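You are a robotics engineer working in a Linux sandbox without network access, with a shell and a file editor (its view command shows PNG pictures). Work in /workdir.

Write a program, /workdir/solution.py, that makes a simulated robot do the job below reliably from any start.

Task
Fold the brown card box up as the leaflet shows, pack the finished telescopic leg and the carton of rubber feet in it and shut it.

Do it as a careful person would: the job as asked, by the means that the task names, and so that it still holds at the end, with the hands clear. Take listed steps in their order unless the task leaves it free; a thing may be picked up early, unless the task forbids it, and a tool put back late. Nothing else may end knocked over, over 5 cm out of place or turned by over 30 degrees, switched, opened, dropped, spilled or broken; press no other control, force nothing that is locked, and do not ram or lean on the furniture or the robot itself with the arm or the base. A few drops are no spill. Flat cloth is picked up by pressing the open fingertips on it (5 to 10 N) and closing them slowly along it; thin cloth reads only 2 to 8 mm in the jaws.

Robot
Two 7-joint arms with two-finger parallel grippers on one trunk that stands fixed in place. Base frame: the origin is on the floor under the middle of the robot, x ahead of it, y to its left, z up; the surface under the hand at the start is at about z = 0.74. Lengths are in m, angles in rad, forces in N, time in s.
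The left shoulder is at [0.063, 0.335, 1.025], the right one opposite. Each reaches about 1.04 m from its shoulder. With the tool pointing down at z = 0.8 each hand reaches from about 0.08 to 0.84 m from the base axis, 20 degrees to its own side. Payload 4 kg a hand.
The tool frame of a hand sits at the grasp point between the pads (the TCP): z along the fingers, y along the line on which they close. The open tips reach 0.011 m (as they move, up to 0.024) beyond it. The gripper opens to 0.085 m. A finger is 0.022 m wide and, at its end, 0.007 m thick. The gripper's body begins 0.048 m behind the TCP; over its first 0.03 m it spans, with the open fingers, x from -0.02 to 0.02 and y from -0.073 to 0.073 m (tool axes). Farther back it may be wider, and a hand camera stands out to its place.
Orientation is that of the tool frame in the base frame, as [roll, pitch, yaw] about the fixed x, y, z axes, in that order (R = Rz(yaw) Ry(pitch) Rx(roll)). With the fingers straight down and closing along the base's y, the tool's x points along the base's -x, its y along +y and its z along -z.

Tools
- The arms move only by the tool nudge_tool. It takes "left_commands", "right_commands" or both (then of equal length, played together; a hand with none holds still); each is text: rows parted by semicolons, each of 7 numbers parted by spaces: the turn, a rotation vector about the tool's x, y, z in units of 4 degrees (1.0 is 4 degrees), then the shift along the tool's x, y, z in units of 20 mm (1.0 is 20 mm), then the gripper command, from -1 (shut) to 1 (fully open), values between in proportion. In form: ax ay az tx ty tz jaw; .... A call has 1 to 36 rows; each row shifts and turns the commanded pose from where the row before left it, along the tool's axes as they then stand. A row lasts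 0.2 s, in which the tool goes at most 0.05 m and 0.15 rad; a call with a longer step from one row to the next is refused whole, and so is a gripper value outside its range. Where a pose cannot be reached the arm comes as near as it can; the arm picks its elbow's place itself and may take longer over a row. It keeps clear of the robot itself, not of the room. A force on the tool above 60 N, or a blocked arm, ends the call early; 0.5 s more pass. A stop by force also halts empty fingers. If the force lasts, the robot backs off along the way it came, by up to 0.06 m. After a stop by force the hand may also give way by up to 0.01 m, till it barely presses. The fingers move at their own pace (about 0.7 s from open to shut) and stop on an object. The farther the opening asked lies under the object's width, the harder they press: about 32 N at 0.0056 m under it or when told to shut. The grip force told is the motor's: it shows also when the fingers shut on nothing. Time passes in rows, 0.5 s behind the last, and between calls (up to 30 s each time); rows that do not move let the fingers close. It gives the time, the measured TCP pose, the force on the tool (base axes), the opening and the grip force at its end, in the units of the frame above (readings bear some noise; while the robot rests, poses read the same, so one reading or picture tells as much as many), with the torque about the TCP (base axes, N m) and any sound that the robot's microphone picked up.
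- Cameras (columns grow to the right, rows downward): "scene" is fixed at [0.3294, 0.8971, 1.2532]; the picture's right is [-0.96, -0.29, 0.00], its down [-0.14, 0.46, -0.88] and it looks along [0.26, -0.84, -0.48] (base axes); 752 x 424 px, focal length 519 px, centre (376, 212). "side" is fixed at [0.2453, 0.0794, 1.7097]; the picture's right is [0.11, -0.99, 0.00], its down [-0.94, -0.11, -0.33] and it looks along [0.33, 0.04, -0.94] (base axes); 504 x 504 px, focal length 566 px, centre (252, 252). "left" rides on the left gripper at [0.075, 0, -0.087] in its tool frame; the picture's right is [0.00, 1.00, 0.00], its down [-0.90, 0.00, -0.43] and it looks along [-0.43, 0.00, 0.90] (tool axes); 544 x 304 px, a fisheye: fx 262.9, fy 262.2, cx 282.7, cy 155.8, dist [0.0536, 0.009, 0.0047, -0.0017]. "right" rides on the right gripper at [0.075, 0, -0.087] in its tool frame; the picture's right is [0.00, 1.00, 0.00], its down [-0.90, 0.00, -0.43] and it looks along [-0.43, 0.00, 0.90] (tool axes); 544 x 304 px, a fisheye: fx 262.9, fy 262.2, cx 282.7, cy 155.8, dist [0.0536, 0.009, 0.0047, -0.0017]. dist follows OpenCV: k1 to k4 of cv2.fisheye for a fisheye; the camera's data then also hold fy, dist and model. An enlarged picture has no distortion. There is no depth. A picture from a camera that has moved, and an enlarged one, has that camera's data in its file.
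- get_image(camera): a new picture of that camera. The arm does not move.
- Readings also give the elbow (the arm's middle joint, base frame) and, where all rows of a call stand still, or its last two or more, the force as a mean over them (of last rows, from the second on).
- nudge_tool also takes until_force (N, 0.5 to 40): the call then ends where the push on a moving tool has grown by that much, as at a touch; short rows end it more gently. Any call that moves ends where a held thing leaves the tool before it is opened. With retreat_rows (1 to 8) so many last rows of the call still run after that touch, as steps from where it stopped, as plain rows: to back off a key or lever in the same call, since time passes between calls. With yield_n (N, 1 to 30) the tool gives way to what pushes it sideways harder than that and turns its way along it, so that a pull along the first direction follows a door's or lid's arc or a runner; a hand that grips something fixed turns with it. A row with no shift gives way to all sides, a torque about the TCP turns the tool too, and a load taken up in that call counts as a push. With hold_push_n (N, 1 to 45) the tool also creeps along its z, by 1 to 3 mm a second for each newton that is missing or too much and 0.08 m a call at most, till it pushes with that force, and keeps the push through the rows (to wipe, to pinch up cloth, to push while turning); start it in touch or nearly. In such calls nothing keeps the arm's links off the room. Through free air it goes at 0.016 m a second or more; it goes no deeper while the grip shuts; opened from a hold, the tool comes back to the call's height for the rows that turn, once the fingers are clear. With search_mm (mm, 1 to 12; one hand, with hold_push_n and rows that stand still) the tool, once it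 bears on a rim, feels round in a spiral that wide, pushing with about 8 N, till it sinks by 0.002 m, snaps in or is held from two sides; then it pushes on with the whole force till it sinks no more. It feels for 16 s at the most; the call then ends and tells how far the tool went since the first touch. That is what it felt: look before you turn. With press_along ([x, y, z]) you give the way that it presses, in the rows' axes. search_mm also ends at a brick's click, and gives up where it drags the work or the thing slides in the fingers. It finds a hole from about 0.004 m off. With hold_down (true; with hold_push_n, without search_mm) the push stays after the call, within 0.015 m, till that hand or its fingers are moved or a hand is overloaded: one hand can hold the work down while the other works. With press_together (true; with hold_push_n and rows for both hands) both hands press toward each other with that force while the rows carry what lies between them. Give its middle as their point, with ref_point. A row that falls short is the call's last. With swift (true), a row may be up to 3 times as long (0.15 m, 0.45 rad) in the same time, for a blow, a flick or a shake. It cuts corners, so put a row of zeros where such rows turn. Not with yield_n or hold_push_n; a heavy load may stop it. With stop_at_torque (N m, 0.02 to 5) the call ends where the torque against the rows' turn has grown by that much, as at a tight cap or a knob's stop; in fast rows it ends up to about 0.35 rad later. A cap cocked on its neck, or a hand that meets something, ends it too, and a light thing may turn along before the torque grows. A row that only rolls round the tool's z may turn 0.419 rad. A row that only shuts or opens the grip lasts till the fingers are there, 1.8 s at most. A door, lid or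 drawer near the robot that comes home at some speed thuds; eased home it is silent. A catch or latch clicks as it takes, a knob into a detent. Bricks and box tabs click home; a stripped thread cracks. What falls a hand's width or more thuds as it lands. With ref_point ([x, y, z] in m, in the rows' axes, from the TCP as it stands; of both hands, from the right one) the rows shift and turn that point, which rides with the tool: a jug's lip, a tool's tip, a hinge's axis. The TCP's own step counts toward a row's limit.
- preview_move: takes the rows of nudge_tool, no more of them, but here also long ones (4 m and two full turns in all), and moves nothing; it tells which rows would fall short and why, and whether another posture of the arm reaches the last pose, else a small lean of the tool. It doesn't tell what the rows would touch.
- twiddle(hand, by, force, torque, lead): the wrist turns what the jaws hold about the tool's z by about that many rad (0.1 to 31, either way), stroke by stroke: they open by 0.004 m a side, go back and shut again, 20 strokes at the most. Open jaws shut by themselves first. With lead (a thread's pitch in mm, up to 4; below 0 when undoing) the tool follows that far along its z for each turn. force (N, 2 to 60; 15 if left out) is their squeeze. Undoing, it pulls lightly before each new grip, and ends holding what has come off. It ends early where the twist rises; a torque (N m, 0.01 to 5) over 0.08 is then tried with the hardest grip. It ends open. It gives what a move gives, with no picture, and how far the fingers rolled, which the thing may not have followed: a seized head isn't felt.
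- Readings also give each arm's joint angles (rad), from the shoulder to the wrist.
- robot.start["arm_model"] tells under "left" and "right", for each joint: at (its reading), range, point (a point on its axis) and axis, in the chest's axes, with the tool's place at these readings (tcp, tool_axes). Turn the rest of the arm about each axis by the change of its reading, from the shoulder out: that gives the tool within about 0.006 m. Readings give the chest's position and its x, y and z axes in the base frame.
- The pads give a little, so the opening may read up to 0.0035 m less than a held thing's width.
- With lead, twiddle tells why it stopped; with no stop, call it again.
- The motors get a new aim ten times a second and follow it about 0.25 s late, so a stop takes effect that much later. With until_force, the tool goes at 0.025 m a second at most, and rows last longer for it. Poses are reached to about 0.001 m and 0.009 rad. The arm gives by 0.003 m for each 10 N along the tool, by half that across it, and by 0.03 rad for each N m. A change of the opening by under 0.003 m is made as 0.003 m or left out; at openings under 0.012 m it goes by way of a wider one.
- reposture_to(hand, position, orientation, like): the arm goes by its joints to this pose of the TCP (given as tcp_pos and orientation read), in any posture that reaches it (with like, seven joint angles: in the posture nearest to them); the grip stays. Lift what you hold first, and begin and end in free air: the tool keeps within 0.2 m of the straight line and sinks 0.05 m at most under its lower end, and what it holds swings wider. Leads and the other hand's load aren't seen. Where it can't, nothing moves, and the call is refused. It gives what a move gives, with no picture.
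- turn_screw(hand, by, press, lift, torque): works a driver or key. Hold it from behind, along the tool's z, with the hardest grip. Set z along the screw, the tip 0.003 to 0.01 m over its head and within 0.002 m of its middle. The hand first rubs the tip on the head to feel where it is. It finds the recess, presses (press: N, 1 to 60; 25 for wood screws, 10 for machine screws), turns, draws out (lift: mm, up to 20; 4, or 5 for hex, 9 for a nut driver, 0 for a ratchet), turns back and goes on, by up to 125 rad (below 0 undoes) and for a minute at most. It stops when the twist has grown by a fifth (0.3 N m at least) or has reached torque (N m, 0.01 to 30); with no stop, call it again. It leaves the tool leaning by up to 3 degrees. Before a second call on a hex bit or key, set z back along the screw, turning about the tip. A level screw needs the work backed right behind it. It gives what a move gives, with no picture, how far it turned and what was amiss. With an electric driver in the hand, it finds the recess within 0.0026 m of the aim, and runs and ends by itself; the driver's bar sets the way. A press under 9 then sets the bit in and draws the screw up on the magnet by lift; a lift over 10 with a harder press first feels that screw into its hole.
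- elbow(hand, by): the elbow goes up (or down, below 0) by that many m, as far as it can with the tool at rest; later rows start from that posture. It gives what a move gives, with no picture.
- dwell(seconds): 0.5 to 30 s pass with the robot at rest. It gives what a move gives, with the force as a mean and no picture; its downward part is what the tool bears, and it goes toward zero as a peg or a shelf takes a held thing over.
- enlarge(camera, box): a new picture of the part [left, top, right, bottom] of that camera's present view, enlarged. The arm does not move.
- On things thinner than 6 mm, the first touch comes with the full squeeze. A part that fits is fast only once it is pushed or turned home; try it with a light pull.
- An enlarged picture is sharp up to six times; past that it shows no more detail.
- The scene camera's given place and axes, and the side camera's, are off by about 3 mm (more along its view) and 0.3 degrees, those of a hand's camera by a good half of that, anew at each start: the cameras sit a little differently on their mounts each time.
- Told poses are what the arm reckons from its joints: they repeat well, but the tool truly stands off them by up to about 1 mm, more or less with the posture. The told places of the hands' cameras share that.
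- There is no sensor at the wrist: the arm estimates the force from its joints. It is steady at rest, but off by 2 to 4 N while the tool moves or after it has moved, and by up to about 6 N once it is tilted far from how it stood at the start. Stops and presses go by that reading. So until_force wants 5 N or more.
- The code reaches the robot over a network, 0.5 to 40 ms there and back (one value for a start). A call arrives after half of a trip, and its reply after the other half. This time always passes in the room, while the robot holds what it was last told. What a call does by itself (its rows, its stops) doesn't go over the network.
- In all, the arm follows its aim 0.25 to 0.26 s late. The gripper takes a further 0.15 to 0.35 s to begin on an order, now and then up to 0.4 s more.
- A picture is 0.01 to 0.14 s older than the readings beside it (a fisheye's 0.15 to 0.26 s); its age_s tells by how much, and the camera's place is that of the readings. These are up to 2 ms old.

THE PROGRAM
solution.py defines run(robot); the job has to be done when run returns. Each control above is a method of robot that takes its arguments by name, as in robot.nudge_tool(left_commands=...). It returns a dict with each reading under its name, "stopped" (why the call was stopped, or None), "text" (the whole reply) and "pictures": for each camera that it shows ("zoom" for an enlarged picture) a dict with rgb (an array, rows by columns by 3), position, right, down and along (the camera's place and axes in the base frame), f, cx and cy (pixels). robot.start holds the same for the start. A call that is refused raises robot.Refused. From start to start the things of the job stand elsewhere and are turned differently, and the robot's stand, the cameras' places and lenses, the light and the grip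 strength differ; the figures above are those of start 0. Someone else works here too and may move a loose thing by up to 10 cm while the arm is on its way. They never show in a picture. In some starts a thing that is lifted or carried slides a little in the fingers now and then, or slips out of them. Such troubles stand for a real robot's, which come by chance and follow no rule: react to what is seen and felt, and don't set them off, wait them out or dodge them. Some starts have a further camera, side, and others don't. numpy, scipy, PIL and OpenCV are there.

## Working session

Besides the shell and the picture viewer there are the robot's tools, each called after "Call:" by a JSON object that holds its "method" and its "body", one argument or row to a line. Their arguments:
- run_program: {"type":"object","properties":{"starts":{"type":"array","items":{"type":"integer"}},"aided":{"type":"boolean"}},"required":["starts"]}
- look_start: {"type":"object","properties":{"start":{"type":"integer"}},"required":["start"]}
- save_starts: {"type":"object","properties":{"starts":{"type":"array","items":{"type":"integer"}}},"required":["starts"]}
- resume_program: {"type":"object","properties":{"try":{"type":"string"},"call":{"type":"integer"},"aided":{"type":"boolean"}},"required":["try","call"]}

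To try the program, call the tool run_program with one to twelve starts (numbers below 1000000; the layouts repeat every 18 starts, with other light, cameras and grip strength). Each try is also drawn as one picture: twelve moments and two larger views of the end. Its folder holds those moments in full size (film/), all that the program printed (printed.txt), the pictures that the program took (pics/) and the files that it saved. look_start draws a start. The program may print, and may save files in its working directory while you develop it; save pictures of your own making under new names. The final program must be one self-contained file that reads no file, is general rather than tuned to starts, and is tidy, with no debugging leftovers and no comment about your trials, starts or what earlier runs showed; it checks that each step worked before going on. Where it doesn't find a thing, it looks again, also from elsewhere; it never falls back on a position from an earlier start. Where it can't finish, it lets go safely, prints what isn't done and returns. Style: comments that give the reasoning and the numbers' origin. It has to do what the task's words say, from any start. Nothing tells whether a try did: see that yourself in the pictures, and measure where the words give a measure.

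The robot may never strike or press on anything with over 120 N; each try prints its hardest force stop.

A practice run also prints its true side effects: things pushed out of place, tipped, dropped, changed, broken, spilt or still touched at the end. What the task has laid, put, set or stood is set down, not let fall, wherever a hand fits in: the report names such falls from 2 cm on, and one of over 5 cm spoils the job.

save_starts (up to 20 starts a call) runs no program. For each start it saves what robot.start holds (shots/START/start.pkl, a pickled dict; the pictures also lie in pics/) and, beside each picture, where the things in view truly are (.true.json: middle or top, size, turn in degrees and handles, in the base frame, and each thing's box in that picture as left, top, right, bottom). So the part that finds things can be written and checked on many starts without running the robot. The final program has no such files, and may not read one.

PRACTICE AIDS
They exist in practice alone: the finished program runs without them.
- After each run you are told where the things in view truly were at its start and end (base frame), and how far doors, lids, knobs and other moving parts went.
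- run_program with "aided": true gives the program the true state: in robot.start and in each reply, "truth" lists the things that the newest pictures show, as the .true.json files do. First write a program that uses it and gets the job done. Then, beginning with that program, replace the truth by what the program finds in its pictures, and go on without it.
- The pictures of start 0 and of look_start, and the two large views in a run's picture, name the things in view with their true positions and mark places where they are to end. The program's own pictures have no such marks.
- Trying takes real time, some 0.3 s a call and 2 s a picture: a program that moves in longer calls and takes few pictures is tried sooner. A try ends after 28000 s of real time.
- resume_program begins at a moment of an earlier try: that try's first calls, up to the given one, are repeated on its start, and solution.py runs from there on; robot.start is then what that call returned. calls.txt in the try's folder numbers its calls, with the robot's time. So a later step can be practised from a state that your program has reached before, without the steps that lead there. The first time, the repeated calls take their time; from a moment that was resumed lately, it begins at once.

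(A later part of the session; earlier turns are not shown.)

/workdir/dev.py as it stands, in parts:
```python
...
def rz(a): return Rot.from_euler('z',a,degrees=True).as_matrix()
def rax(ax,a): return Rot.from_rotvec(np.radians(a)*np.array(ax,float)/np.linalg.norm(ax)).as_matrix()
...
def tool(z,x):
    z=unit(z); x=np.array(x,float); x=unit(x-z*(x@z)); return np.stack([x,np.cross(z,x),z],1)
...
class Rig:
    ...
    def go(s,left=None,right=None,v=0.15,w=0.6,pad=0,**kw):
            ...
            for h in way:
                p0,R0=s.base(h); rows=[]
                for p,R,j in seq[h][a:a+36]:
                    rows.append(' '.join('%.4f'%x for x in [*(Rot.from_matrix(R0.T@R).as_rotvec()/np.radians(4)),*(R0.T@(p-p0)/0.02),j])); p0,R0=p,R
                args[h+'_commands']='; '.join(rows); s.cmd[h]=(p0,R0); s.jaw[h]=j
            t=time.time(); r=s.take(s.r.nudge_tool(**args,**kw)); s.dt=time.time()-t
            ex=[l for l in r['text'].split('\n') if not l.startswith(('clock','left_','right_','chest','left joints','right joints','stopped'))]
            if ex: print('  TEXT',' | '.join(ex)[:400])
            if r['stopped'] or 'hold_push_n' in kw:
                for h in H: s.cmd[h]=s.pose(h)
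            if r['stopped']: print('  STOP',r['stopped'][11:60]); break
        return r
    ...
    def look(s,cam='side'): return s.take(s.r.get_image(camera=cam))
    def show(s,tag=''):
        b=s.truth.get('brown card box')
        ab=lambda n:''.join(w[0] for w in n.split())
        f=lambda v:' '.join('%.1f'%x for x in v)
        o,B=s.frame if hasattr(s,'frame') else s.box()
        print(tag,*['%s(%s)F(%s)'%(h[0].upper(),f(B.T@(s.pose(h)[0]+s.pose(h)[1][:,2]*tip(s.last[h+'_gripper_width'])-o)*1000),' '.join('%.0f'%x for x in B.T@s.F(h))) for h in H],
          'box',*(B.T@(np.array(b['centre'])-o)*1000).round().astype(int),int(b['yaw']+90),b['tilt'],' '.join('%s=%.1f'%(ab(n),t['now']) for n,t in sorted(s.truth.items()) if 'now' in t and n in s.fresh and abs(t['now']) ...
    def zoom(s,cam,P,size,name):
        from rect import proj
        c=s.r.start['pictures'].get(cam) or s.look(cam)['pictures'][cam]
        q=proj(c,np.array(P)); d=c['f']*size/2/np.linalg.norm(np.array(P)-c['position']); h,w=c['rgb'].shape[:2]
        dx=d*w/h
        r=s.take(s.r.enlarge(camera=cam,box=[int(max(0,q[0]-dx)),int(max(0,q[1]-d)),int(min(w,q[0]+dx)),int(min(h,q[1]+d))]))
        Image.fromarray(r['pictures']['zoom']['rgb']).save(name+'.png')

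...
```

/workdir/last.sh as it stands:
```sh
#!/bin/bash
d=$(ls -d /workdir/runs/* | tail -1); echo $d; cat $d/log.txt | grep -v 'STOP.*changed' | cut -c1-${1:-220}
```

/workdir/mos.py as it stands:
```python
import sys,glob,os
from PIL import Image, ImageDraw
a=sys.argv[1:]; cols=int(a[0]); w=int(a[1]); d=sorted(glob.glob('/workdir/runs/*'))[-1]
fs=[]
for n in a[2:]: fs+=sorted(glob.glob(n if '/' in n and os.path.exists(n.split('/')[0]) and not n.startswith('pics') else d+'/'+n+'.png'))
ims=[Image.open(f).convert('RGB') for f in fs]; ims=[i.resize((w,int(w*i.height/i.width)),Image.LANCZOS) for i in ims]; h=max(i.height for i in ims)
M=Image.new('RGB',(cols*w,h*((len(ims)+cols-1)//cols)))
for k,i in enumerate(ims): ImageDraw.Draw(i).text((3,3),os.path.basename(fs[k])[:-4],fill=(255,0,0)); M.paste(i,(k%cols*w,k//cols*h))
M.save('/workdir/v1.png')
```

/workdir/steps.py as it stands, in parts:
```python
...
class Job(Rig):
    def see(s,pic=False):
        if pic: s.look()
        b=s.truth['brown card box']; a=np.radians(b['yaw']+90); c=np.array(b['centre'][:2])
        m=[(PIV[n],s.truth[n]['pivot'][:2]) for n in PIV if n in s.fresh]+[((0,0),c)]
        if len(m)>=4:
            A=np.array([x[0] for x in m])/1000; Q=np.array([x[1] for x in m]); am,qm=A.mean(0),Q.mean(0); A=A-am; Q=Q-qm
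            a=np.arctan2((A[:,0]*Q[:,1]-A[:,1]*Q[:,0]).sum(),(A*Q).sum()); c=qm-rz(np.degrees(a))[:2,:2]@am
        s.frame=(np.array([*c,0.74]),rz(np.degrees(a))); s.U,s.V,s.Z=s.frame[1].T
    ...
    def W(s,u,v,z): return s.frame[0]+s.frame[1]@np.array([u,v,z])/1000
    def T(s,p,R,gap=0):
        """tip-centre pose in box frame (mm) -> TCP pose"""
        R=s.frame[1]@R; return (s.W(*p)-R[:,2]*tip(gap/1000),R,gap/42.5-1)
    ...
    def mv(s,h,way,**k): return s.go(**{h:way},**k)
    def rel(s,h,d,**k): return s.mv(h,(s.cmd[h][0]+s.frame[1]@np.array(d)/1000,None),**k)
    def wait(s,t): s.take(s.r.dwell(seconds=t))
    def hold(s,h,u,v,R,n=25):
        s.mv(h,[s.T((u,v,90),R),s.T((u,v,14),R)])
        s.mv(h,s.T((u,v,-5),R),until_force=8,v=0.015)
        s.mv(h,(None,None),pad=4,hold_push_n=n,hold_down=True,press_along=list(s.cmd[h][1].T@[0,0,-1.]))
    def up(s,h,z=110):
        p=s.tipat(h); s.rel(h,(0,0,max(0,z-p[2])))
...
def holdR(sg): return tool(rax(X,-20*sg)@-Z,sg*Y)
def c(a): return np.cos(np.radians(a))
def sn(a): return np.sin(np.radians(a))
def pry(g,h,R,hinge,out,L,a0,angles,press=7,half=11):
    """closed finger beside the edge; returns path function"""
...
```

View /workdir/start0/pics/000_scene.png

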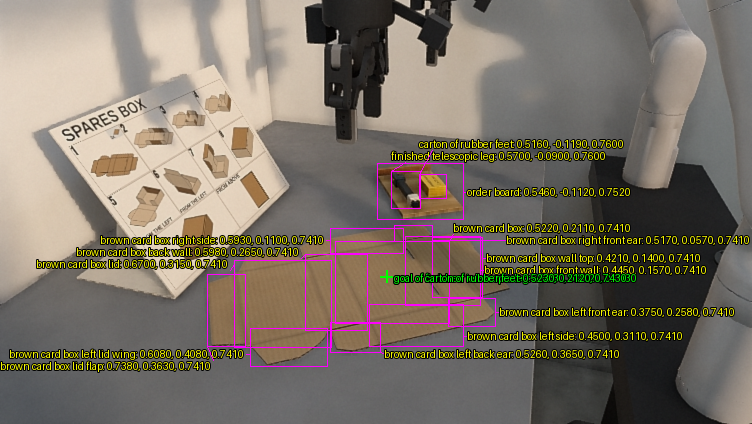

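View /workdir/runs/027_start8/film.png

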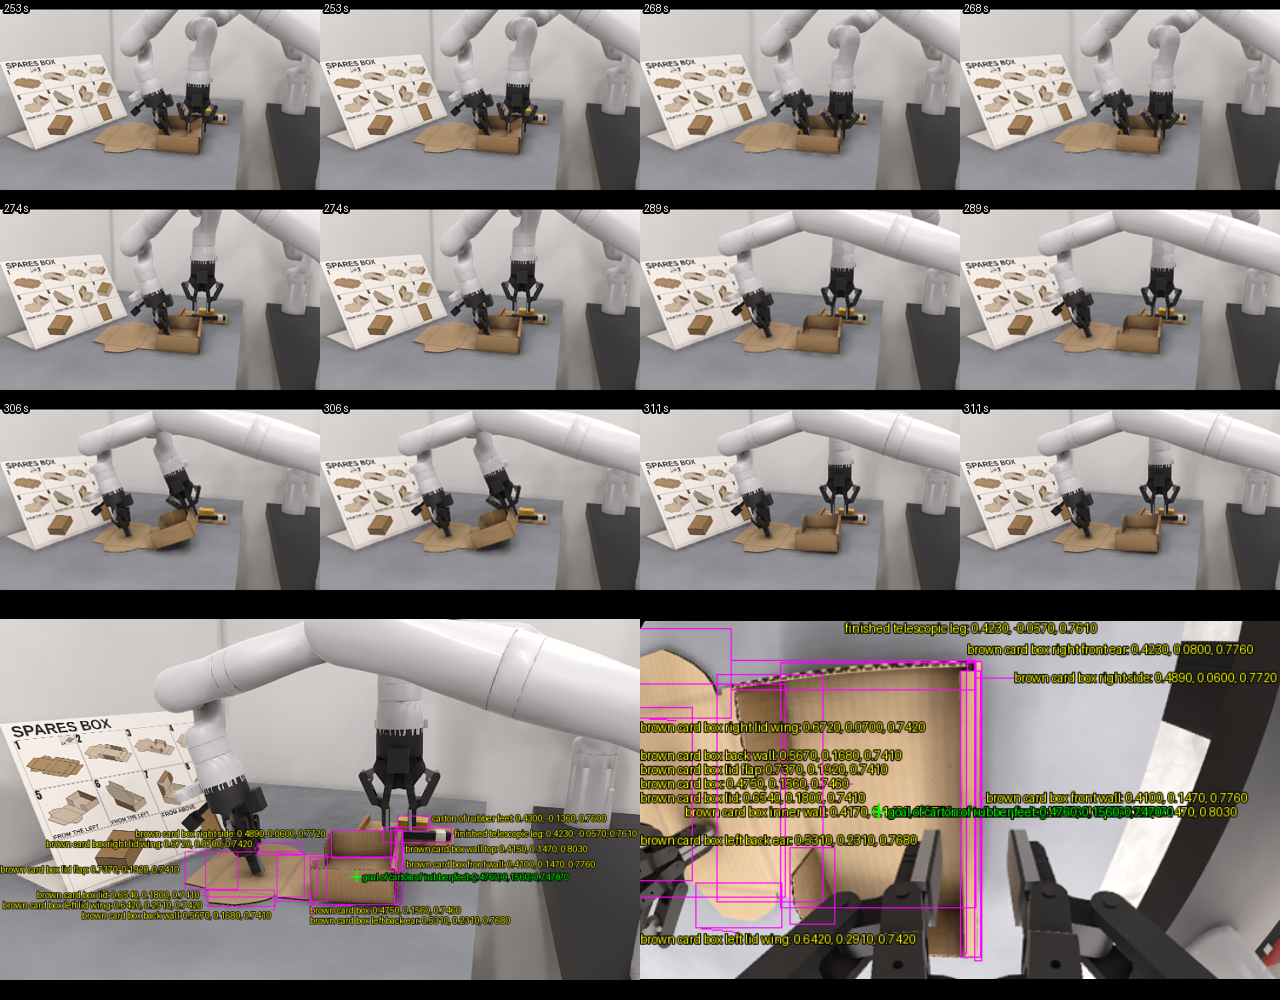

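```bash
cd /workdir; ls runs/002_start5/pics runs/003_start3/pics | head -60; ls pics | head
```

```text
runs/002_start5/pics:
000_left.json
000_left.png
000_right.json
000_right.png
000_scene.json
000_scene.png
000_side.json
000_side.png
001_zoom.json
001_zoom.png
002_zoom.json
002_zoom.png
003_zoom.json
003_zoom.png
004_zoom.json
004_zoom.png
005_zoom.json
005_zoom.png
006_zoom.json
006_zoom.png
007_zoom.json
007_zoom.png
008_zoom.json
008_zoom.png

runs/003_start3/pics:
000_left.json
000_left.png
000_right.json
000_right.png
000_scene.json
000_scene.png
000_side.json
000_side.png
006_side.json
006_side.png
```

```bash
cd /workdir; python3 mos.py 2 752 runs/002_start5/pics/001_zoom.png runs/002_start5/pics/002_zoom.png runs/002_start5/pics/003_zoom.png runs/002_start5/pics/004_zoom.png
```

```text
(no output)
```

View /workdir/v1.png

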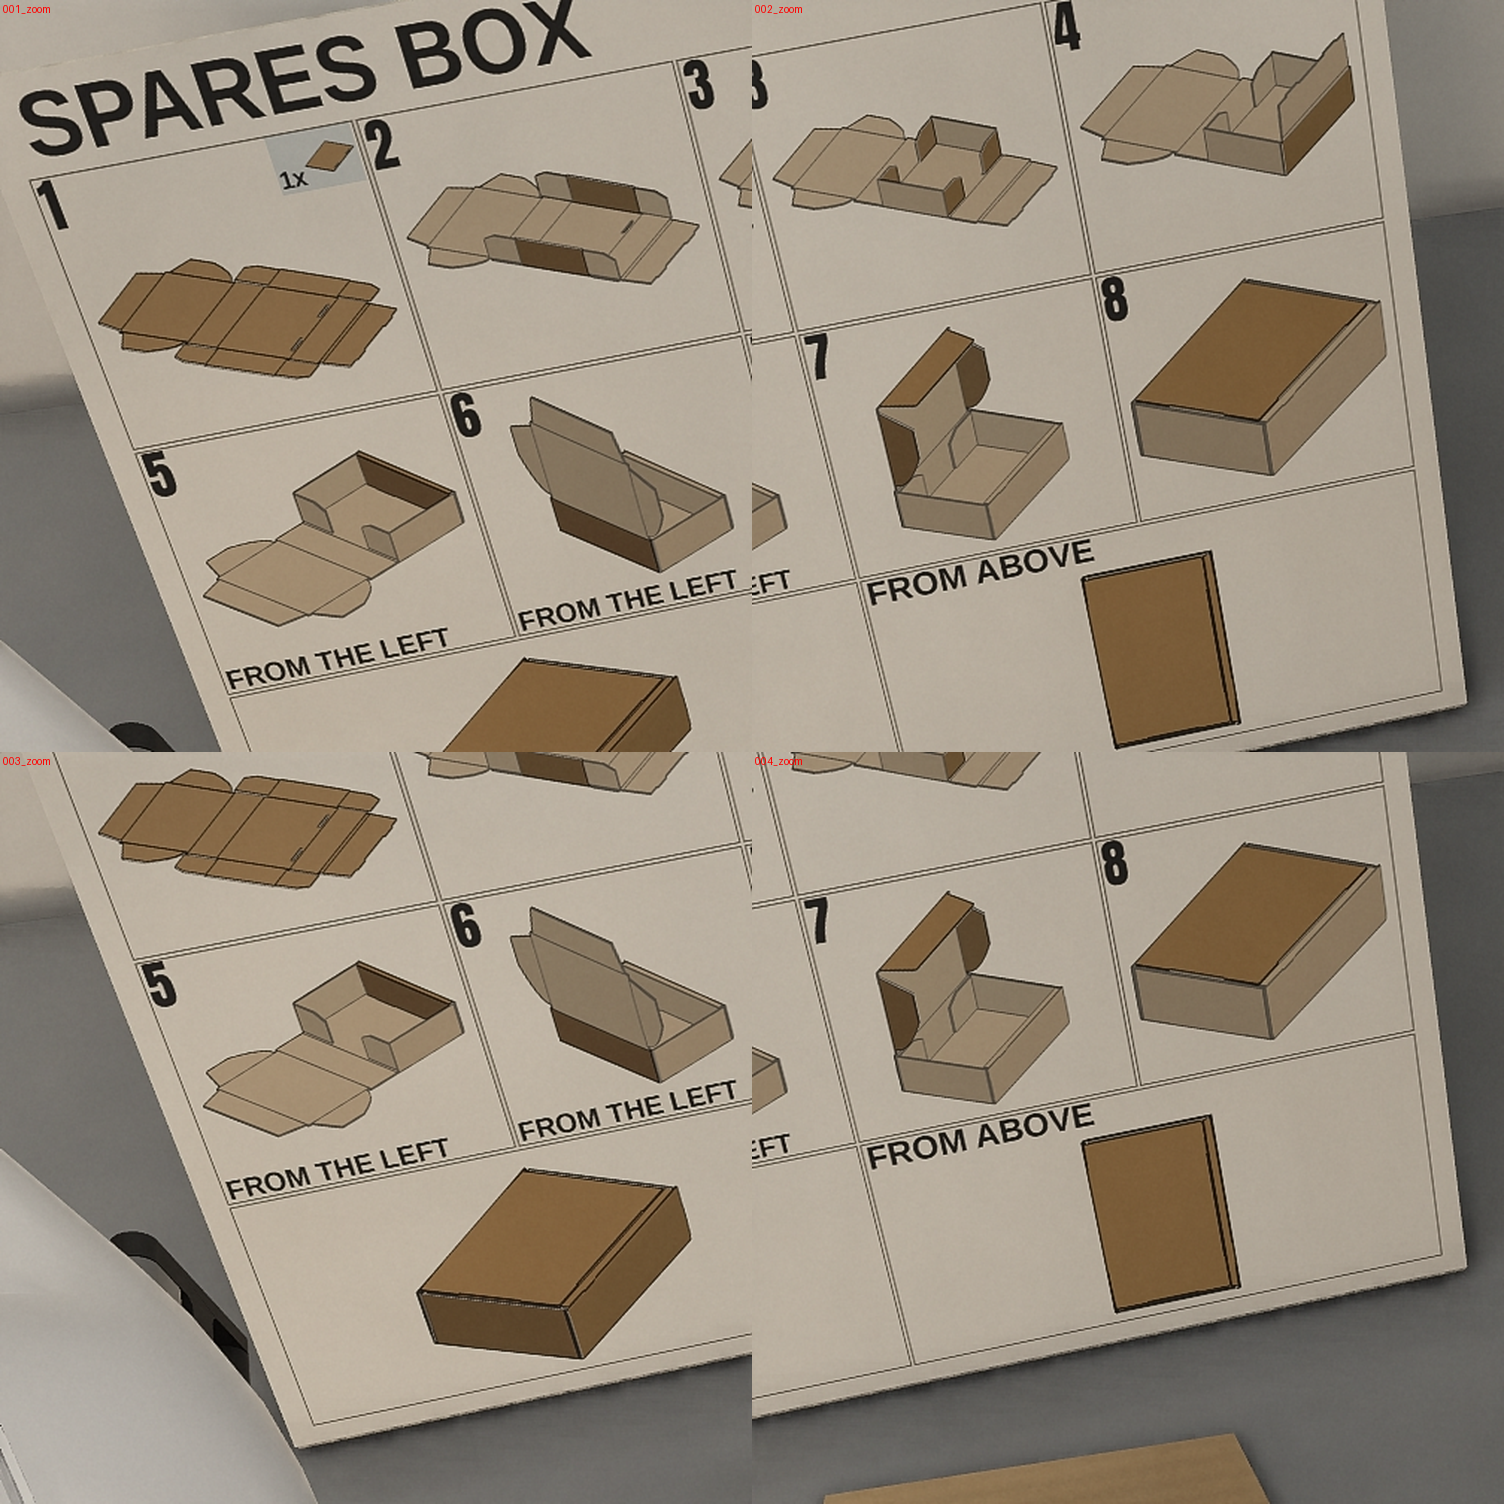

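```bash
cd /workdir
python3 - <<'E'
import re
s=open('/workdir/dev.py').read()
s=s.replace("if r['stopped'] or 'hold_push_n' in kw:","if r['stopped'] or 'hold_push_n' in kw or 'out of reach' in r['text']:")
open('/workdir/dev.py','w').write(s)
s=open('/workdir/steps.py').read()
s+='''
def setframe(g,x,y,a):
    g.frame=(np.array([x,y,0.74]),rz(a)); g.U,g.V,g.Z=g.frame[1].T
def seelid(g,pic=False):
    """frame from the lid's creases while the lid lies flat"""
    if pic: g.look()
    t=g.truth; p=np.array(t['lid']['pivot'][:2]); q=np.array(t['lid flap']['pivot'][:2]); a=np.arctan2(*(q-p)[::-1])
    setframe(g,*(p-0.1197*np.array([np.cos(a),np.sin(a)])),np.degrees(a))
def fold(g,h,R,hinge,out,L,peak,r=38):
    o=out*11
    g.mv(h,g.T(np.array(hinge)+out*(L+18)+Z*80,R))
    pry(g,h,R,hinge,out,L,0,(4,8,12,16,20,24,28),press=8); g.rel(h,out*12+Z*3); g.show('set')
    arc=pry(g,h,R,hinge,out,L,5,range(10,61,5),press=6)
    g.mv(h,[g.T(arc(a,r,1.5)+o,R) for a in np.linspace(70,peak,9)],v=0.05); g.wait(6); g.show('fold')
    g.mv(h,[g.T(arc(a,r-4,1.5)+o,R) for a in np.linspace(peak-10,45,5)],v=0.08); g.show('free')
    g.up(h)
'''
open('/workdir/steps.py','w').write(s)
E
cat > solution.py <<'E'
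import sys; sys.path.insert(0,'/workdir')
from steps import *
def run(robot):
    g=Job(robot); g.see(1); g.mute=('ear','side','inner','top','front')
    R=tool(-Z,-Y); h='right'
    def st(t): g.show('%s w%.1f'%(t,g.last['right_gripper_width']*1000))
    g.mv(h,g.T((-63,-45,80),R,35),pad=3); g.mv(h,g.T((-63,-45,25),R,35)); g.mv(h,g.T((-63,-45,25),R,0),pad=5); st('pinch')
    g.up('left',120); g.mv('left',g.T((90,130,140),holdR(1)))
    setframe(g,0.37,0.19,0)
    g.mv(h,g.T((-63,-45,26),R,0),v=0.06); g.see(1); st('moved')
    g.hold('left',160,50,holdR(1),30); g.see()
    H0=np.array([66.5,0,1.5])
    P=lambda a,gap=0:g.T(H0+rax(Y,a)@(np.array([-63,-45,25])-H0),rax(Y,min(a,35))@R,gap)
    g.mv(h,[P(a) for a in range(5,46,5)],v=0.06); st('a45')
    g.wait(3)
    g.mv(h,[P(a) for a in (35,22)],v=0.06); g.mv(h,P(22,30),pad=4); st('open')
    g.mv(h,(g.cmd[h][0]-g.cmd[h][1][:,2]*0.06,None)); st('free')
    Q=lambda a,d=0:g.T(H0+133*np.array([-c(a),0,sn(a)])+np.array([-8-d,-45,-18]),R,0)
    g.mv(h,[g.T((-85,-45,130),R,0),Q(18,15)])
    g.mv(h,[Q(a) for a in range(20,61,10)],v=0.08); st('60')
    g.mv(h,[Q(a) for a in (70,80,90,94)],v=0.08); g.wait(5); st('90')
    g.zoom('scene',g.W(100,0,80),0.3,'a')
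    g.mv(h,[Q(a) for a in (80,70,60,50,40)],v=0.08); g.rel(h,(-15,0,0)); st('free')
    g.up(h,200)
    g.mv(h,g.T((190,-160,200),R)); seelid(g,1)
    fold(g,h,R,(198,-91.5,1.5),-Y,46,150)
    g.zoom('scene',g.W(100,0,80),0.3,'b')
E
sed -n 150,156p runs/027_start8/calls.txt
```

```text
150 279.4 s nudge_tool
151 280.2 s nudge_tool
152 280.9 s nudge_tool
153 281.6 s nudge_tool
154 282.9 s nudge_tool
155 285.1 s nudge_tool
156 286.4 s nudge_tool
```

Call:
{"method": "resume_program", "body": {
  "try": "027_start8",
  "call": 153,
  "aided": true
}}

```text
start 8: the program ran to its end; ended at 364 s after 47 calls; force stops 0; side effects: spares box lid is still touched; picture: runs/028_start8/film.png
truly, at the start (base frame, m): brown card box middle [0.463, 0.151, 0.741], turned -81.0 degrees; finished telescopic leg middle [0.431, -0.073, 0.76], turned 3.0 degrees; brown card box inside top [0.465, 0.151, 0.743], turned -81.0 degrees; carton of rubber feet middle [0.43, -0.136, 0.76], turned 3.0 degrees; brown card box left back ear middle [0.535, 0.287, 0.741], turned to 0.0 degrees (shut 90.0, open 0.0); brown card box left side middle [0.444, 0.273, 0.741], turned to 0.0 degrees (shut 90.0, open 0.0); order board middle [0.439, -0.105, 0.752], turned -87.0 degrees; brown card box left lid wing middle [0.628, 0.289, 0.741], turned to 0.0 degrees (shut 90.0, open 0.0); brown card box left front ear middle [0.353, 0.258, 0.741], turned to -0.0 degrees (shut 90.0, open 0.0); brown card box back wall middle [0.555, 0.165, 0.741], turned to -0.0 degrees (shut 90.0, open 0.0); brown card box right side middle [0.482, 0.029, 0.741], turned to 0.0 degrees (shut 90.0, open 0.0); brown card box lid middle [0.642, 0.179, 0.741], turned to -0.0 degrees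 (shut 90.0, open 0.0); brown card box right back ear middle [0.573, 0.043, 0.741], turned to 0.0 degrees (shut 90.0, open 0.0); brown card box right front ear middle [0.39, 0.015, 0.741], turned to -0.0 degrees (shut 90.0, open 0.0); brown card box front wall middle [0.371, 0.137, 0.741], turned to -0.0 degrees (shut 90.0, open 0.0); brown card box lid flap middle [0.724, 0.191, 0.741], turned to 0.0 degrees (shut 90.0, open 0.0)
truly, at the end (base frame, m): brown card box middle [0.384, 0.188, 0.776], turned -89.0 degrees; finished telescopic leg middle [0.423, -0.057, 0.761], turned 15.0 degrees; brown card box inside top [0.386, 0.188, 0.776], turned -89.0 degrees; carton of rubber feet middle [0.43, -0.136, 0.76], turned 3.0 degrees; brown card box left lid wing middle [0.556, 0.304, 0.742], turned to 1.4 degrees (shut 90.0, open 0.0); brown card box lid middle [0.556, 0.192, 0.741], turned to 0.1 degrees (shut 90.0, open 0.0); brown card box left back ear middle [0.452, 0.257, 0.765], turned to 86.5 degrees (shut 90.0, open 0.0); brown card box back wall middle [0.468, 0.19, 0.741], turned to 30.7 degrees (shut 90.0, open 0.0); brown card box right lid wing middle [0.561, 0.099, 0.761], turned to 87.0 degrees (shut 90.0, open 0.0); brown card box lid flap middle [0.639, 0.194, 0.742], turned to 0.4 degrees (shut 90.0, open 0.0); brown card box left side middle [0.395, 0.285, 0.798], turned to 89.8 degrees (shut 90.0, open 0.0); brown card box right back ear middle [0.455, 0.122, 0.765], turned to 86.3 degrees (shut 90.0, open 0.0); brown card box right side middle [0.4, 0.091, 0.799], turned to 89.4 degrees (shut 90.0, open 0.0); brown card box left front ear middle [0.341, 0.254, 0.831], turned to 89.6 degrees (shut 90.0, open 0.0); brown card box wall top middle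 [0.357, 0.187, 0.854], turned to 84.5 degrees (shut 90.0, open 0.0); brown card box inner wall middle [0.347, 0.187, 0.83], turned to 94.7 degrees (shut 90.0, open 0.0)
truly, parts that move: brown card box left back ear turns from 90 (shut) to 0 (open) degrees: 0 at the start, 0 to 89.5 on the way, 86.5 at the end; brown card box left side turns from 90 (shut) to 0 (open) degrees: 0 at the start, 0 to 89.9 on the way, 89.8 at the end; brown card box left lid wing turns from 90 (shut) to 0 (open) degrees: 0 at the start, 0 to 1.5 on the way, 1.4 at the end; brown card box left front ear turns from 90 (shut) to 0 (open) degrees: -0 at the start, -0 to 90 on the way, 89.6 at the end; brown card box back wall turns from 90 (shut) to 0 (open) degrees: -0 at the start, -1.3 to 87.5 on the way, 30.7 at the end; brown card box right side turns from 90 (shut) to 0 (open) degrees: 0 at the start, 0 to 89.6 on the way, 89.4 at the end; brown card box lid turns from 90 (shut) to 0 (open) degrees: -0 at the start, -0.1 to 10.1 on the way, 0.1 at the end; brown card box right back ear turns from 90 (shut) to 0 (open) degrees: 0 at the start, 0 to 89.4 on the way, 86.3 at the end
```

```bash
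cd /workdir; ./last.sh; python3 mos.py 2 700 a b
```

```text
/workdir/runs/028_start8
pinch w9.7 L(40.8 -0.2 6.1)F(-4 3 29) R(-63.8 -44.8 24.2)F(-1 -2 0) box 0 0 1 8 0 
moved w9.7 L(173.1 105.9 124.4)F(2 -1 -2) R(-63.3 -44.6 26.2)F(0 -0 -0) box 0 0 3 0 0 
a45 w10.8 L(158.3 51.5 5.9)F(-6 1 28) R(-15.8 -46.0 111.0)F(-9 -1 2) box 17 -2 53 1 40 bw=29.6 llw=1.5 l=10.1
open w30.4 L(158.6 51.5 5.9)F(-6 1 29) R(-45.1 -45.3 71.6)F(1 -1 0) box 2 -1 11 1 8 bw=7.8 llw=1.4
free w30.4 L(158.6 51.5 5.9)F(-6 1 29) R(-22.2 -45.1 127.2)F(1 0 -1) box 2 -1 11 1 8 bw=7.8 llw=1.4
60 w0.0 L(160.4 51.6 6.1)F(-3 2 28) R(-15.9 -45.8 107.3)F(-14 -7 17) box 25 -3 51 1 48 bw=47.6 llw=1.4
90 w0.0 L(160.5 51.6 6.1)F(-3 2 29) R(71.9 -44.4 135.3)F(0 -4 25) box 67 -2 68 1 87 bw=87.5 llw=1.4
free w0.0 L(160.7 51.7 6.1)F(-4 1 32) R(-57.9 -46.1 68.6)F(2 0 -0) box 13 -2 36 1 31 bw=30.6 llw=1.4
edge L(157.9 52.1 6.1)F(-4 1 31) R(197.4 -148.2 0.1)F(0 -1 0) box 10 1 36 1 31 bw=30.6 llw=1.4
pry L(158.1 52.2 6.1)F(-4 2 31) R(198.3 -145.1 16.3)F(-1 -10 -1) box 10 1 36 1 31 bw=30.6 llw=1.4 rlw=21.0
set L(158.1 52.2 6.1)F(-3 2 30) R(197.3 -148.5 20.8)F(0 0 0) box 10 1 36 1 31 bw=30.6 llw=1.4 rlw=3.9
edge L(158.2 52.2 6.1)F(-3 1 31) R(197.9 -147.9 0.2)F(-0 -1 -0) box 10 1 36 1 31 bw=30.6 llw=1.4 rlw=3.8
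pry L(158.2 52.3 6.1)F(-3 2 31) R(199.6 -127.0 32.5)F(0 -5 2) box 11 1 36 1 31 bw=30.6 llw=1.4 rlw=59.0
fold L(158.1 52.1 5.9)F(-3 1 31) R(197.7 -70.4 22.6)F(-0 0 3) box 11 1 36 1 31 bw=30.6 llw=1.4 rlw=148.5
free L(158.1 52.1 5.9)F(-3 2 31) R(198.4 -127.5 24.8)F(1 1 -0) box 11 1 36 1 31 bw=30.7 llw=1.4 rlw=87.1
```

View /workdir/v1.png

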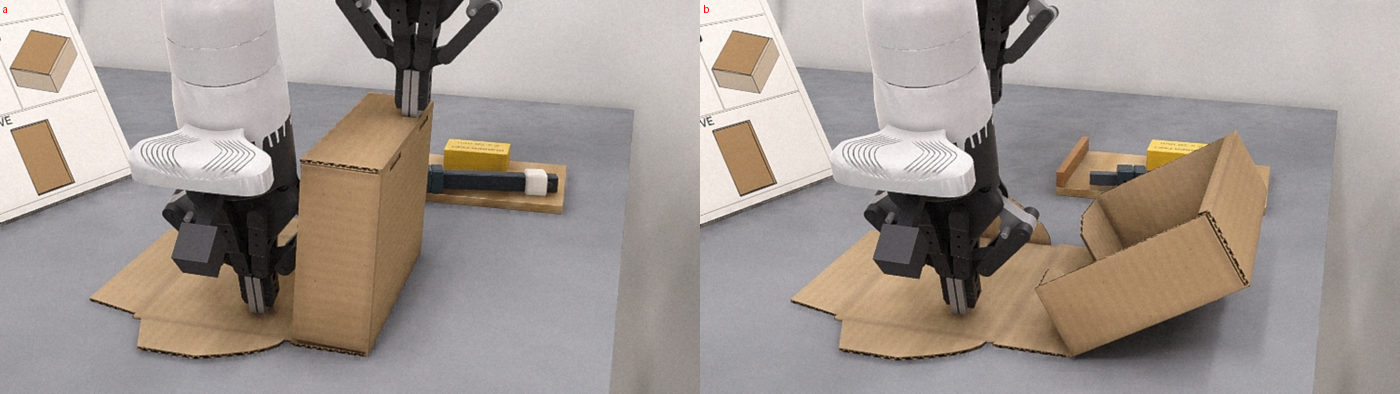

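```bash
cd /workdir
tail -3 runs/028_start8/calls.txt
cat > solution.py <<'E'
import sys; sys.path.insert(0,'/workdir')
from steps import *
def run(robot):
    g=Job(robot); g.look(); g.look('scene'); g.mute=('ear','side','inner','top','front'); seelid(g,1)
    R=tool(-Z,-Y); h='right'
    def st(t): g.show('%s w%.1f'%(t,g.last['right_gripper_width']*1000))
    g.up('left',100); g.mv('left',g.T((198,160,110),tool(-Z,Y))); st('off')
    g.hold('right',175,-30,holdR(-1),30); seelid(g,1)
    fold(g,'left',tool(-Z,Y),(198,91.5,1.5),Y,46,150)
    g.mv('left',g.T((300,50,110),tool(-Z,X))); seelid(g,1)
    fold(g,'left',tool(-Z,X),(242.5,45,1.5),X,46,140)
    g.zoom('scene',g.W(100,0,80),0.3,'b')
E
```

```text
198 363.6 s nudge_tool
199 363.6 s get_image
200 363.6 s enlarge
```

Call:
{"method": "resume_program", "body": {
  "try": "028_start8",
  "call": 198,
  "aided": true
}}

```text
start 8: the program ran to its end; ended at 438 s after 49 calls; force stops 0; side effects: spares box lid is still touched; picture: runs/029_start8/film.png
truly, at the start (base frame, m): brown card box middle [0.463, 0.151, 0.741], turned -81.0 degrees; finished telescopic leg middle [0.431, -0.073, 0.76], turned 3.0 degrees; brown card box inside top [0.465, 0.151, 0.743], turned -81.0 degrees; carton of rubber feet middle [0.43, -0.136, 0.76], turned 3.0 degrees; brown card box left back ear middle [0.535, 0.287, 0.741], turned to 0.0 degrees (shut 90.0, open 0.0); brown card box left side middle [0.444, 0.273, 0.741], turned to 0.0 degrees (shut 90.0, open 0.0); order board middle [0.439, -0.105, 0.752], turned -87.0 degrees; brown card box left lid wing middle [0.628, 0.289, 0.741], turned to 0.0 degrees (shut 90.0, open 0.0); brown card box left front ear middle [0.353, 0.258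, 0.741], turned to -0.0 degrees (shut 90.0, open 0.0); brown card box back wall middle [0.555, 0.165, 0.741], turned to -0.0 degrees (shut 90.0, open 0.0); brown card box right side middle [0.482, 0.029, 0.741], turned to 0.0 degrees (shut 90.0, open 0.0); brown card box lid middle [0.642, 0.179, 0.741], turned to -0.0 degrees (shut 90.0, open 0.0); brown card box right back ear middle [0.573, 0.043, 0.741], turned to 0.0 degrees (shut 90.0, open 0.0); brown card box right front ear middle [0.39, 0.015, 0.741], turned to -0.0 degrees (shut 90.0, open 0.0); brown card box front wall middle [0.371, 0.137, 0.741], turned to -0.0 degrees (shut 90.0, open 0.0); brown card box lid flap middle [0.724, 0.191, 0.741], turned to 0.0 degrees (shut 90.0, open 0.0)
truly, at the end (base frame, m): brown card box middle [0.385, 0.188, 0.776], turned -88.0 degrees; finished telescopic leg middle [0.423, -0.057, 0.761], turned 15.0 degrees; brown card box inside top [0.387, 0.188, 0.776], turned -88.0 degrees; carton of rubber feet middle [0.43, -0.136, 0.76], turned 3.0 degrees; brown card box lid middle [0.556, 0.194, 0.741], turned to 0.1 degrees (shut 90.0, open 0.0); brown card box right lid wing middle [0.563, 0.101, 0.761], turned to 87.0 degrees (shut 90.0, open 0.0); brown card box lid flap middle [0.621, 0.196, 0.763], turned to 81.3 degrees (shut 90.0, open 0.0); brown card box back wall middle [0.468, 0.191, 0.741], turned to 30.8 degrees (shut 90.0, open 0.0); brown card box right back ear middle [0.457, 0.123, 0.765], turned to 86.2 degrees (shut 90.0, open 0.0); brown card box left lid wing middle [0.556, 0.287, 0.761], turned to 86.9 degrees (shut 90.0, open 0.0); brown card box left back ear middle [0.452, 0.257, 0.765], turned to 86.5 degrees (shut 90.0, open 0.0);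 brown card box right side middle [0.402, 0.091, 0.799], turned to 89.4 degrees (shut 90.0, open 0.0); brown card box left side middle [0.395, 0.285, 0.799], turned to 89.7 degrees (shut 90.0, open 0.0); brown card box wall top middle [0.358, 0.187, 0.854], turned to 84.5 degrees (shut 90.0, open 0.0); brown card box inner wall middle [0.348, 0.186, 0.83], turned to 94.7 degrees (shut 90.0, open 0.0); brown card box front wall middle [0.341, 0.186, 0.833], turned to 89.5 degrees (shut 90.0, open 0.0)
truly, parts that move: brown card box left back ear turns from 90 (shut) to 0 (open) degrees: 0 at the start, 0 to 89.5 on the way, 86.5 at the end; brown card box left side turns from 90 (shut) to 0 (open) degrees: 0 at the start, 0 to 89.8 on the way, 89.7 at the end; brown card box left lid wing turns from 90 (shut) to 0 (open) degrees: 0 at the start, 0 to 148.6 on the way, 86.9 at the end; brown card box left front ear turns from 90 (shut) to 0 (open) degrees: -0 at the start, -0 to 89.6 on the way, 89.6 at the end; brown card box back wall turns from 90 (shut) to 0 (open) degrees: -0 at the start, -1.3 to 87.5 on the way, 30.8 at the end; brown card box right side turns from 90 (shut) to 0 (open) degrees: 0 at the start, 0 to 89.5 on the way, 89.4 at the end; brown card box lid turns from 90 (shut) to 0 (open) degrees: -0 at the start, -0.1 to 10.1 on the way, 0.1 at the end; brown card box right back ear turns from 90 (shut) to 0 (open) degrees: 0 at the start, 0 to 89.4 on the way, 86.2 at the end
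```

```bash
cd /workdir; ./last.sh; python3 mos.py 2 700 b
```

```text
/workdir/runs/029_start8
off w0.0 L(196.0 159.9 94.2)F(-1 0 -2) R(196.2 -128.2 108.7)F(1 -1 -1) box 10 2 35 1 31 bw=30.7 llw=1.4 rlw=87.0
edge L(198.9 147.9 -0.1)F(-1 1 1) R(176.1 -28.3 5.8)F(-12 -8 30) box 10 2 36 1 31 bw=30.8 llw=1.2 rlw=87.0
pry L(198.2 144.0 17.7)F(1 10 1) R(176.2 -28.3 5.8)F(-11 -8 30) box 10 2 36 1 31 bw=30.8 llw=24.4 rlw=87.0
set L(198.6 147.7 21.0)F(-1 -1 -1) R(176.2 -28.3 5.8)F(-11 -8 29) box 10 2 36 1 31 bw=30.8 llw=6.0 rlw=87.0
edge L(197.9 147.7 0.4)F(-1 0 -1) R(176.4 -28.1 5.7)F(-11 -7 29) box 10 2 36 1 31 bw=30.8 llw=5.8 rlw=87.0
pry L(198.4 125.9 32.7)F(0 6 2) R(176.5 -28.1 5.7)F(-11 -7 29) box 10 2 36 2 31 bw=30.8 llw=61.5 rlw=87.0
fold L(197.5 71.0 22.9)F(2 2 1) R(176.8 -27.9 5.7)F(-10 -7 29) box 10 2 36 2 31 bw=30.8 llw=148.2 rlw=87.0
free L(197.6 128.0 24.5)F(0 -0 0) R(176.8 -27.9 5.7)F(-11 -7 29) box 10 2 36 2 31 bw=30.8 llw=86.9 rlw=87.0
edge L(298.7 44.5 0.1)F(3 2 1) R(176.4 -28.0 5.7)F(-10 -7 29) box 10 0 36 2 31 bw=30.8 llw=86.9 rlw=87.0
pry L(293.1 45.6 21.2)F(13 0 0) R(176.3 -27.7 5.6)F(-11 -8 29) box 9 0 36 2 31 bw=30.8 llw=86.9 lf=28.4 rlw=87.0
set L(297.8 44.3 21.1)F(-2 -1 -2) R(176.3 -27.6 5.6)F(-11 -7 29) box 9 0 36 2 31 bw=30.8 llw=86.9 lf=8.5 rlw=87.0
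edge L(297.8 44.8 0.7)F(1 1 2) R(176.5 -27.5 5.6)F(-10 -7 29) box 9 0 36 2 31 bw=30.8 llw=86.9 lf=10.0 rlw=87.0
pry L(275.7 44.7 33.3)F(4 -1 1) R(176.5 -27.4 5.6)F(-10 -7 29) box 9 0 36 2 31 bw=30.8 llw=86.9 lf=61.7 rlw=87.0
fold L(225.5 44.8 27.2)F(2 -0 4) R(176.6 -27.1 5.6)F(-10 -6 29) box 10 0 36 2 31 bw=30.8 llw=86.9 lf=139.3 rlw=87.0
free L(277.6 45.5 24.1)F(-1 0 -0) R(176.6 -27.1 5.6)F(-10 -6 29) box 10 0 36 2 31 bw=30.8 llw=86.9 lf=81.4 rlw=87.0
```

View /workdir/v1.png

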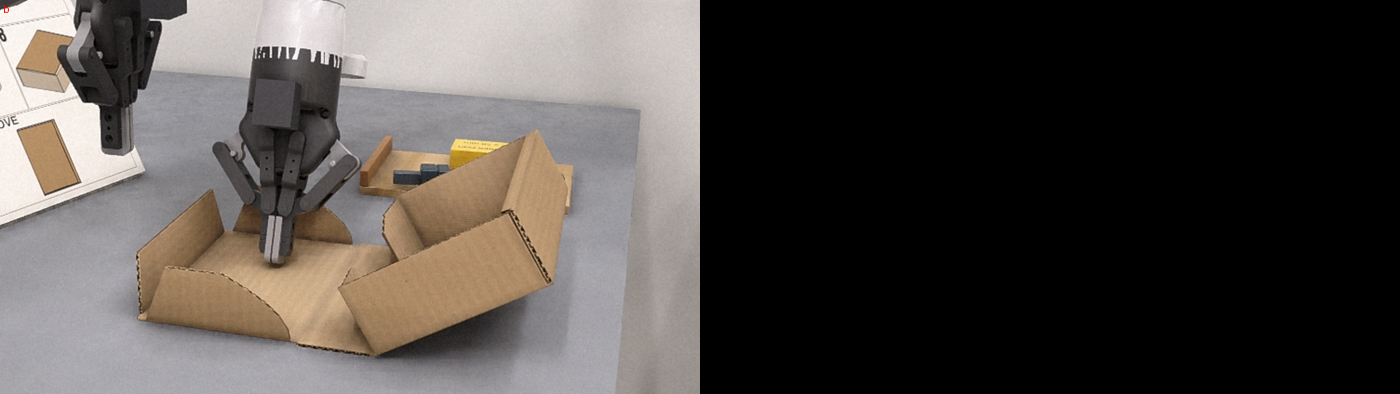

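```bash
cd /workdir
tail -3 runs/029_start8/calls.txt
cat > solution.py <<'E'
import sys; sys.path.insert(0,'/workdir')
from steps import *
def run(robot):
    g=Job(robot); g.look(); g.look('scene'); g.mute=('ear','side','inner','top','front'); seelid(g,1)
    def st(t): g.show('%s w%.1f'%(t,g.last['right_gripper_width']*1000))
    R=tool(-Z,X); h='left'
    arc=lambda a,r,off=1.5:np.array([242.5+r*c(a)+off*sn(a)+11,50,1.5+r*sn(a)-off*c(a)])
    g.mv(h,[g.T((280,50,70),R),g.T(arc(70,36),R)])
    g.mv(h,[g.T(arc(a,36),R) for a in range(80,161,10)],v=0.05); st('160')
    g.mv(h,[g.T(arc(a,36),R) for a in (170,178)],v=0.03); g.wait(6); st('178')
    g.mv(h,[g.T(arc(a,34),R) for a in range(160,70,-15)],v=0.08); st('free')
    g.up(h,150); g.mv(h,g.T((260,120,200),R))
    g.up('right',200); g.mv('right',g.T((-15,-55,170),tool(-Z,-Y))); st('off')
    H0=np.array([66.5,0,1.5]); R=tool(-Z,-Y)
    P=lambda a:g.T(H0+rax(Y,a)@(np.array([-64,-55,56])-H0),R)
    g.mv('right',[P(a) for a in (35,30,20,10,3)],v=0.05); st('down')
    g.see(1); HR=tool(rax(Y,-20)@-Z,-Y)
    g.mv('right',g.T((-67,-55,60),HR),v=0.05)
    g.mv('right',g.T((-67,-55,45),HR),until_force=8,v=0.015)
    g.mv('right',(None,None),pad=4,hold_push_n=12,hold_down=True,press_along=list(g.cmd['right'][1].T@[0,0,-1.])); g.see(1); st('held')
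    g.zoom('scene',g.W(60,0,80),0.3,'a')
E
```

```text
245 438.4 s nudge_tool
246 438.4 s get_image
247 438.5 s enlarge
```

Call:
{"method": "resume_program", "body": {
  "try": "029_start8",
  "call": 245,
  "aided": true
}}

```text
start 8: the program ran to its end; ended at 467 s after 20 calls; force stops 0; side effects: spares box inner is still touched; spares box flap is still touched; spares box right back ear is still touched; picture: runs/030_start8/film.png
truly, at the start (base frame, m): brown card box middle [0.463, 0.151, 0.741], turned -81.0 degrees; finished telescopic leg middle [0.431, -0.073, 0.76], turned 3.0 degrees; brown card box inside top [0.465, 0.151, 0.743], turned -81.0 degrees; carton of rubber feet middle [0.43, -0.136, 0.76], turned 3.0 degrees; brown card box left back ear middle [0.535, 0.287, 0.741], turned to 0.0 degrees (shut 90.0, open 0.0); brown card box left side middle [0.444, 0.273, 0.741], turned to 0.0 degrees (shut 90.0, open 0.0); order board middle [0.439, -0.105, 0.752], turned -87.0 degrees; brown card box left lid wing middle [0.628, 0.289, 0.741], turned to 0.0 degrees (shut 90.0, open 0.0); brown card box left front ear middle [0.353, 0.258, 0.741], turned to -0.0 degrees (shut 90.0, open 0.0); brown card box back wall middle [0.555, 0.165, 0.741], turned to -0.0 degrees (shut 90.0, open 0.0); brown card box right side middle [0.482, 0.029, 0.741], turned to 0.0 degrees (shut 90.0, open 0.0); brown card box lid middle [0.642, 0.179, 0.741], turned to -0.0 degrees (shut 90.0, open 0.0); brown card box right back ear middle [0.573, 0.043, 0.741], turned to 0.0 degrees (shut 90.0, open 0.0); brown card box right front ear middle [0.39, 0.015, 0.741], turned to -0.0 degrees (shut 90.0, open 0.0); brown card box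 front wall middle [0.371, 0.137, 0.741], turned to -0.0 degrees (shut 90.0, open 0.0); brown card box lid flap middle [0.724, 0.191, 0.741], turned to 0.0 degrees (shut 90.0, open 0.0)
truly, at the end (base frame, m): brown card box middle [0.34, 0.188, 0.807], turned -89.0 degrees; finished telescopic leg middle [0.423, -0.057, 0.761], turned 15.0 degrees; brown card box inside top [0.338, 0.188, 0.809], turned -89.0 degrees; carton of rubber feet middle [0.43, -0.136, 0.76], turned 3.0 degrees; brown card box right side middle [0.316, 0.09, 0.81], turned to 89.4 degrees (shut 90.0, open 0.0); brown card box inner wall middle [0.306, 0.187, 0.751], turned to 88.4 degrees (shut 90.0, open 0.0); brown card box wall top middle [0.28, 0.186, 0.751], turned to 92.1 degrees (shut 90.0, open 0.0); brown card box front wall middle [0.305, 0.187, 0.744], turned to 89.5 degrees (shut 90.0, open 0.0); brown card box right back ear middle [0.323, 0.119, 0.876], turned to 84.3 degrees (shut 90.0, open 0.0); brown card box back wall middle [0.337, 0.187, 0.898], turned to 30.8 degrees (shut 90.0, open 0.0); brown card box left side middle [0.311, 0.283, 0.811], turned to 89.6 degrees (shut 90.0, open 0.0); brown card box left back ear middle [0.319, 0.254, 0.875], turned to 86.4 degrees (shut 90.0, open 0.0); brown card box right lid wing middle [0.286, 0.093, 0.974], turned to 86.9 degrees (shut 90.0, open 0.0); brown card box lid middle [0.303, 0.186, 0.979], turned to -1.6 degrees (shut 90.0, open 0.0); brown card box left lid wing middle [0.281, 0.279, 0.974], turned to 86.8 degrees (shut 90.0, open 0.0); brown card box lid flap middle [0.262, 0.185, 1.023], turned to 104.0 degrees (shut 90.0, open 0.0)
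truly, parts that move: brown card box left back ear turns from 90 (shut) to 0 (open) degrees: 0 at the start, 0 to 86.5 on the way, 86.4 at the end; brown card box left side turns from 90 (shut) to 0 (open) degrees: 0 at the start, 0 to 89.8 on the way, 89.6 at the end; brown card box left lid wing turns from 90 (shut) to 0 (open) degrees: 0 at the start, 0 to 148.6 on the way, 86.8 at the end; brown card box left front ear turns from 90 (shut) to 0 (open) degrees: -0 at the start, -0 to 89.6 on the way, 89.6 at the end; brown card box back wall turns from 90 (shut) to 0 (open) degrees: -0 at the start, -0 to 44 on the way, 30.8 at the end; brown card box right side turns from 90 (shut) to 0 (open) degrees: 0 at the start, 0 to 89.4 on the way, 89.4 at the end; brown card box lid turns from 90 (shut) to 0 (open) degrees: -0 at the start, -1.6 to 0.1 on the way, -1.6 at the end; brown card box right back ear turns from 90 (shut) to 0 (open) degrees: 0 at the start, 0 to 86.3 on the way, 84.3 at the end
```

```bash
cd /workdir; ./last.sh; python3 mos.py 1 700 a; tail -3 runs/030_start8/calls.txt
```

```text
/workdir/runs/030_start8
160 w0.0 L(221.0 50.0 14.0)F(3 1 4) R(176.5 -28.2 5.6)F(-9 -5 29) box 10 1 36 2 31 bw=30.8 llw=86.9 lf=161.7 rlw=87.0
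178 w0.0 L(219.1 50.0 7.5)F(-2 1 10) R(176.6 -28.1 5.6)F(-9 -5 29) box 10 1 36 2 31 bw=30.8 llw=86.9 lf=172.0 rlw=87.0
free w0.0 L(258.9 50.7 33.5)F(-0 -1 1) R(176.7 -28.0 5.6)F(-9 -5 29) box 10 1 36 2 31 bw=30.8 llw=86.8 lf=102.5 rlw=87.0
off w0.0 L(260.8 120.4 198.1)F(-1 -0 -1) R(-15.8 -55.7 148.3)F(0 -1 -1) box 10 1 36 2 31 bw=30.8 llw=86.8 lf=102.3 rlw=87.0
down w0.0 L(260.7 120.3 198.3)F(-1 -0 -1) R(-59.4 -56.9 50.4)F(2 -4 15) box -3 1 4 1 2 bw=34.1 llw=86.8 lf=102.3 rlw=86.9
held w0.0 L(294.7 121.3 198.0)F(-1 -1 -1) R(-38.0 -57.7 13.2)F(-2 -1 10) box 0 0 67 1 83 bw=30.8 llw=86.8 l=-1.6 rlw=86.9
263 466.9 s get_image
264 467.0 s get_image
265 467.1 s enlarge
```

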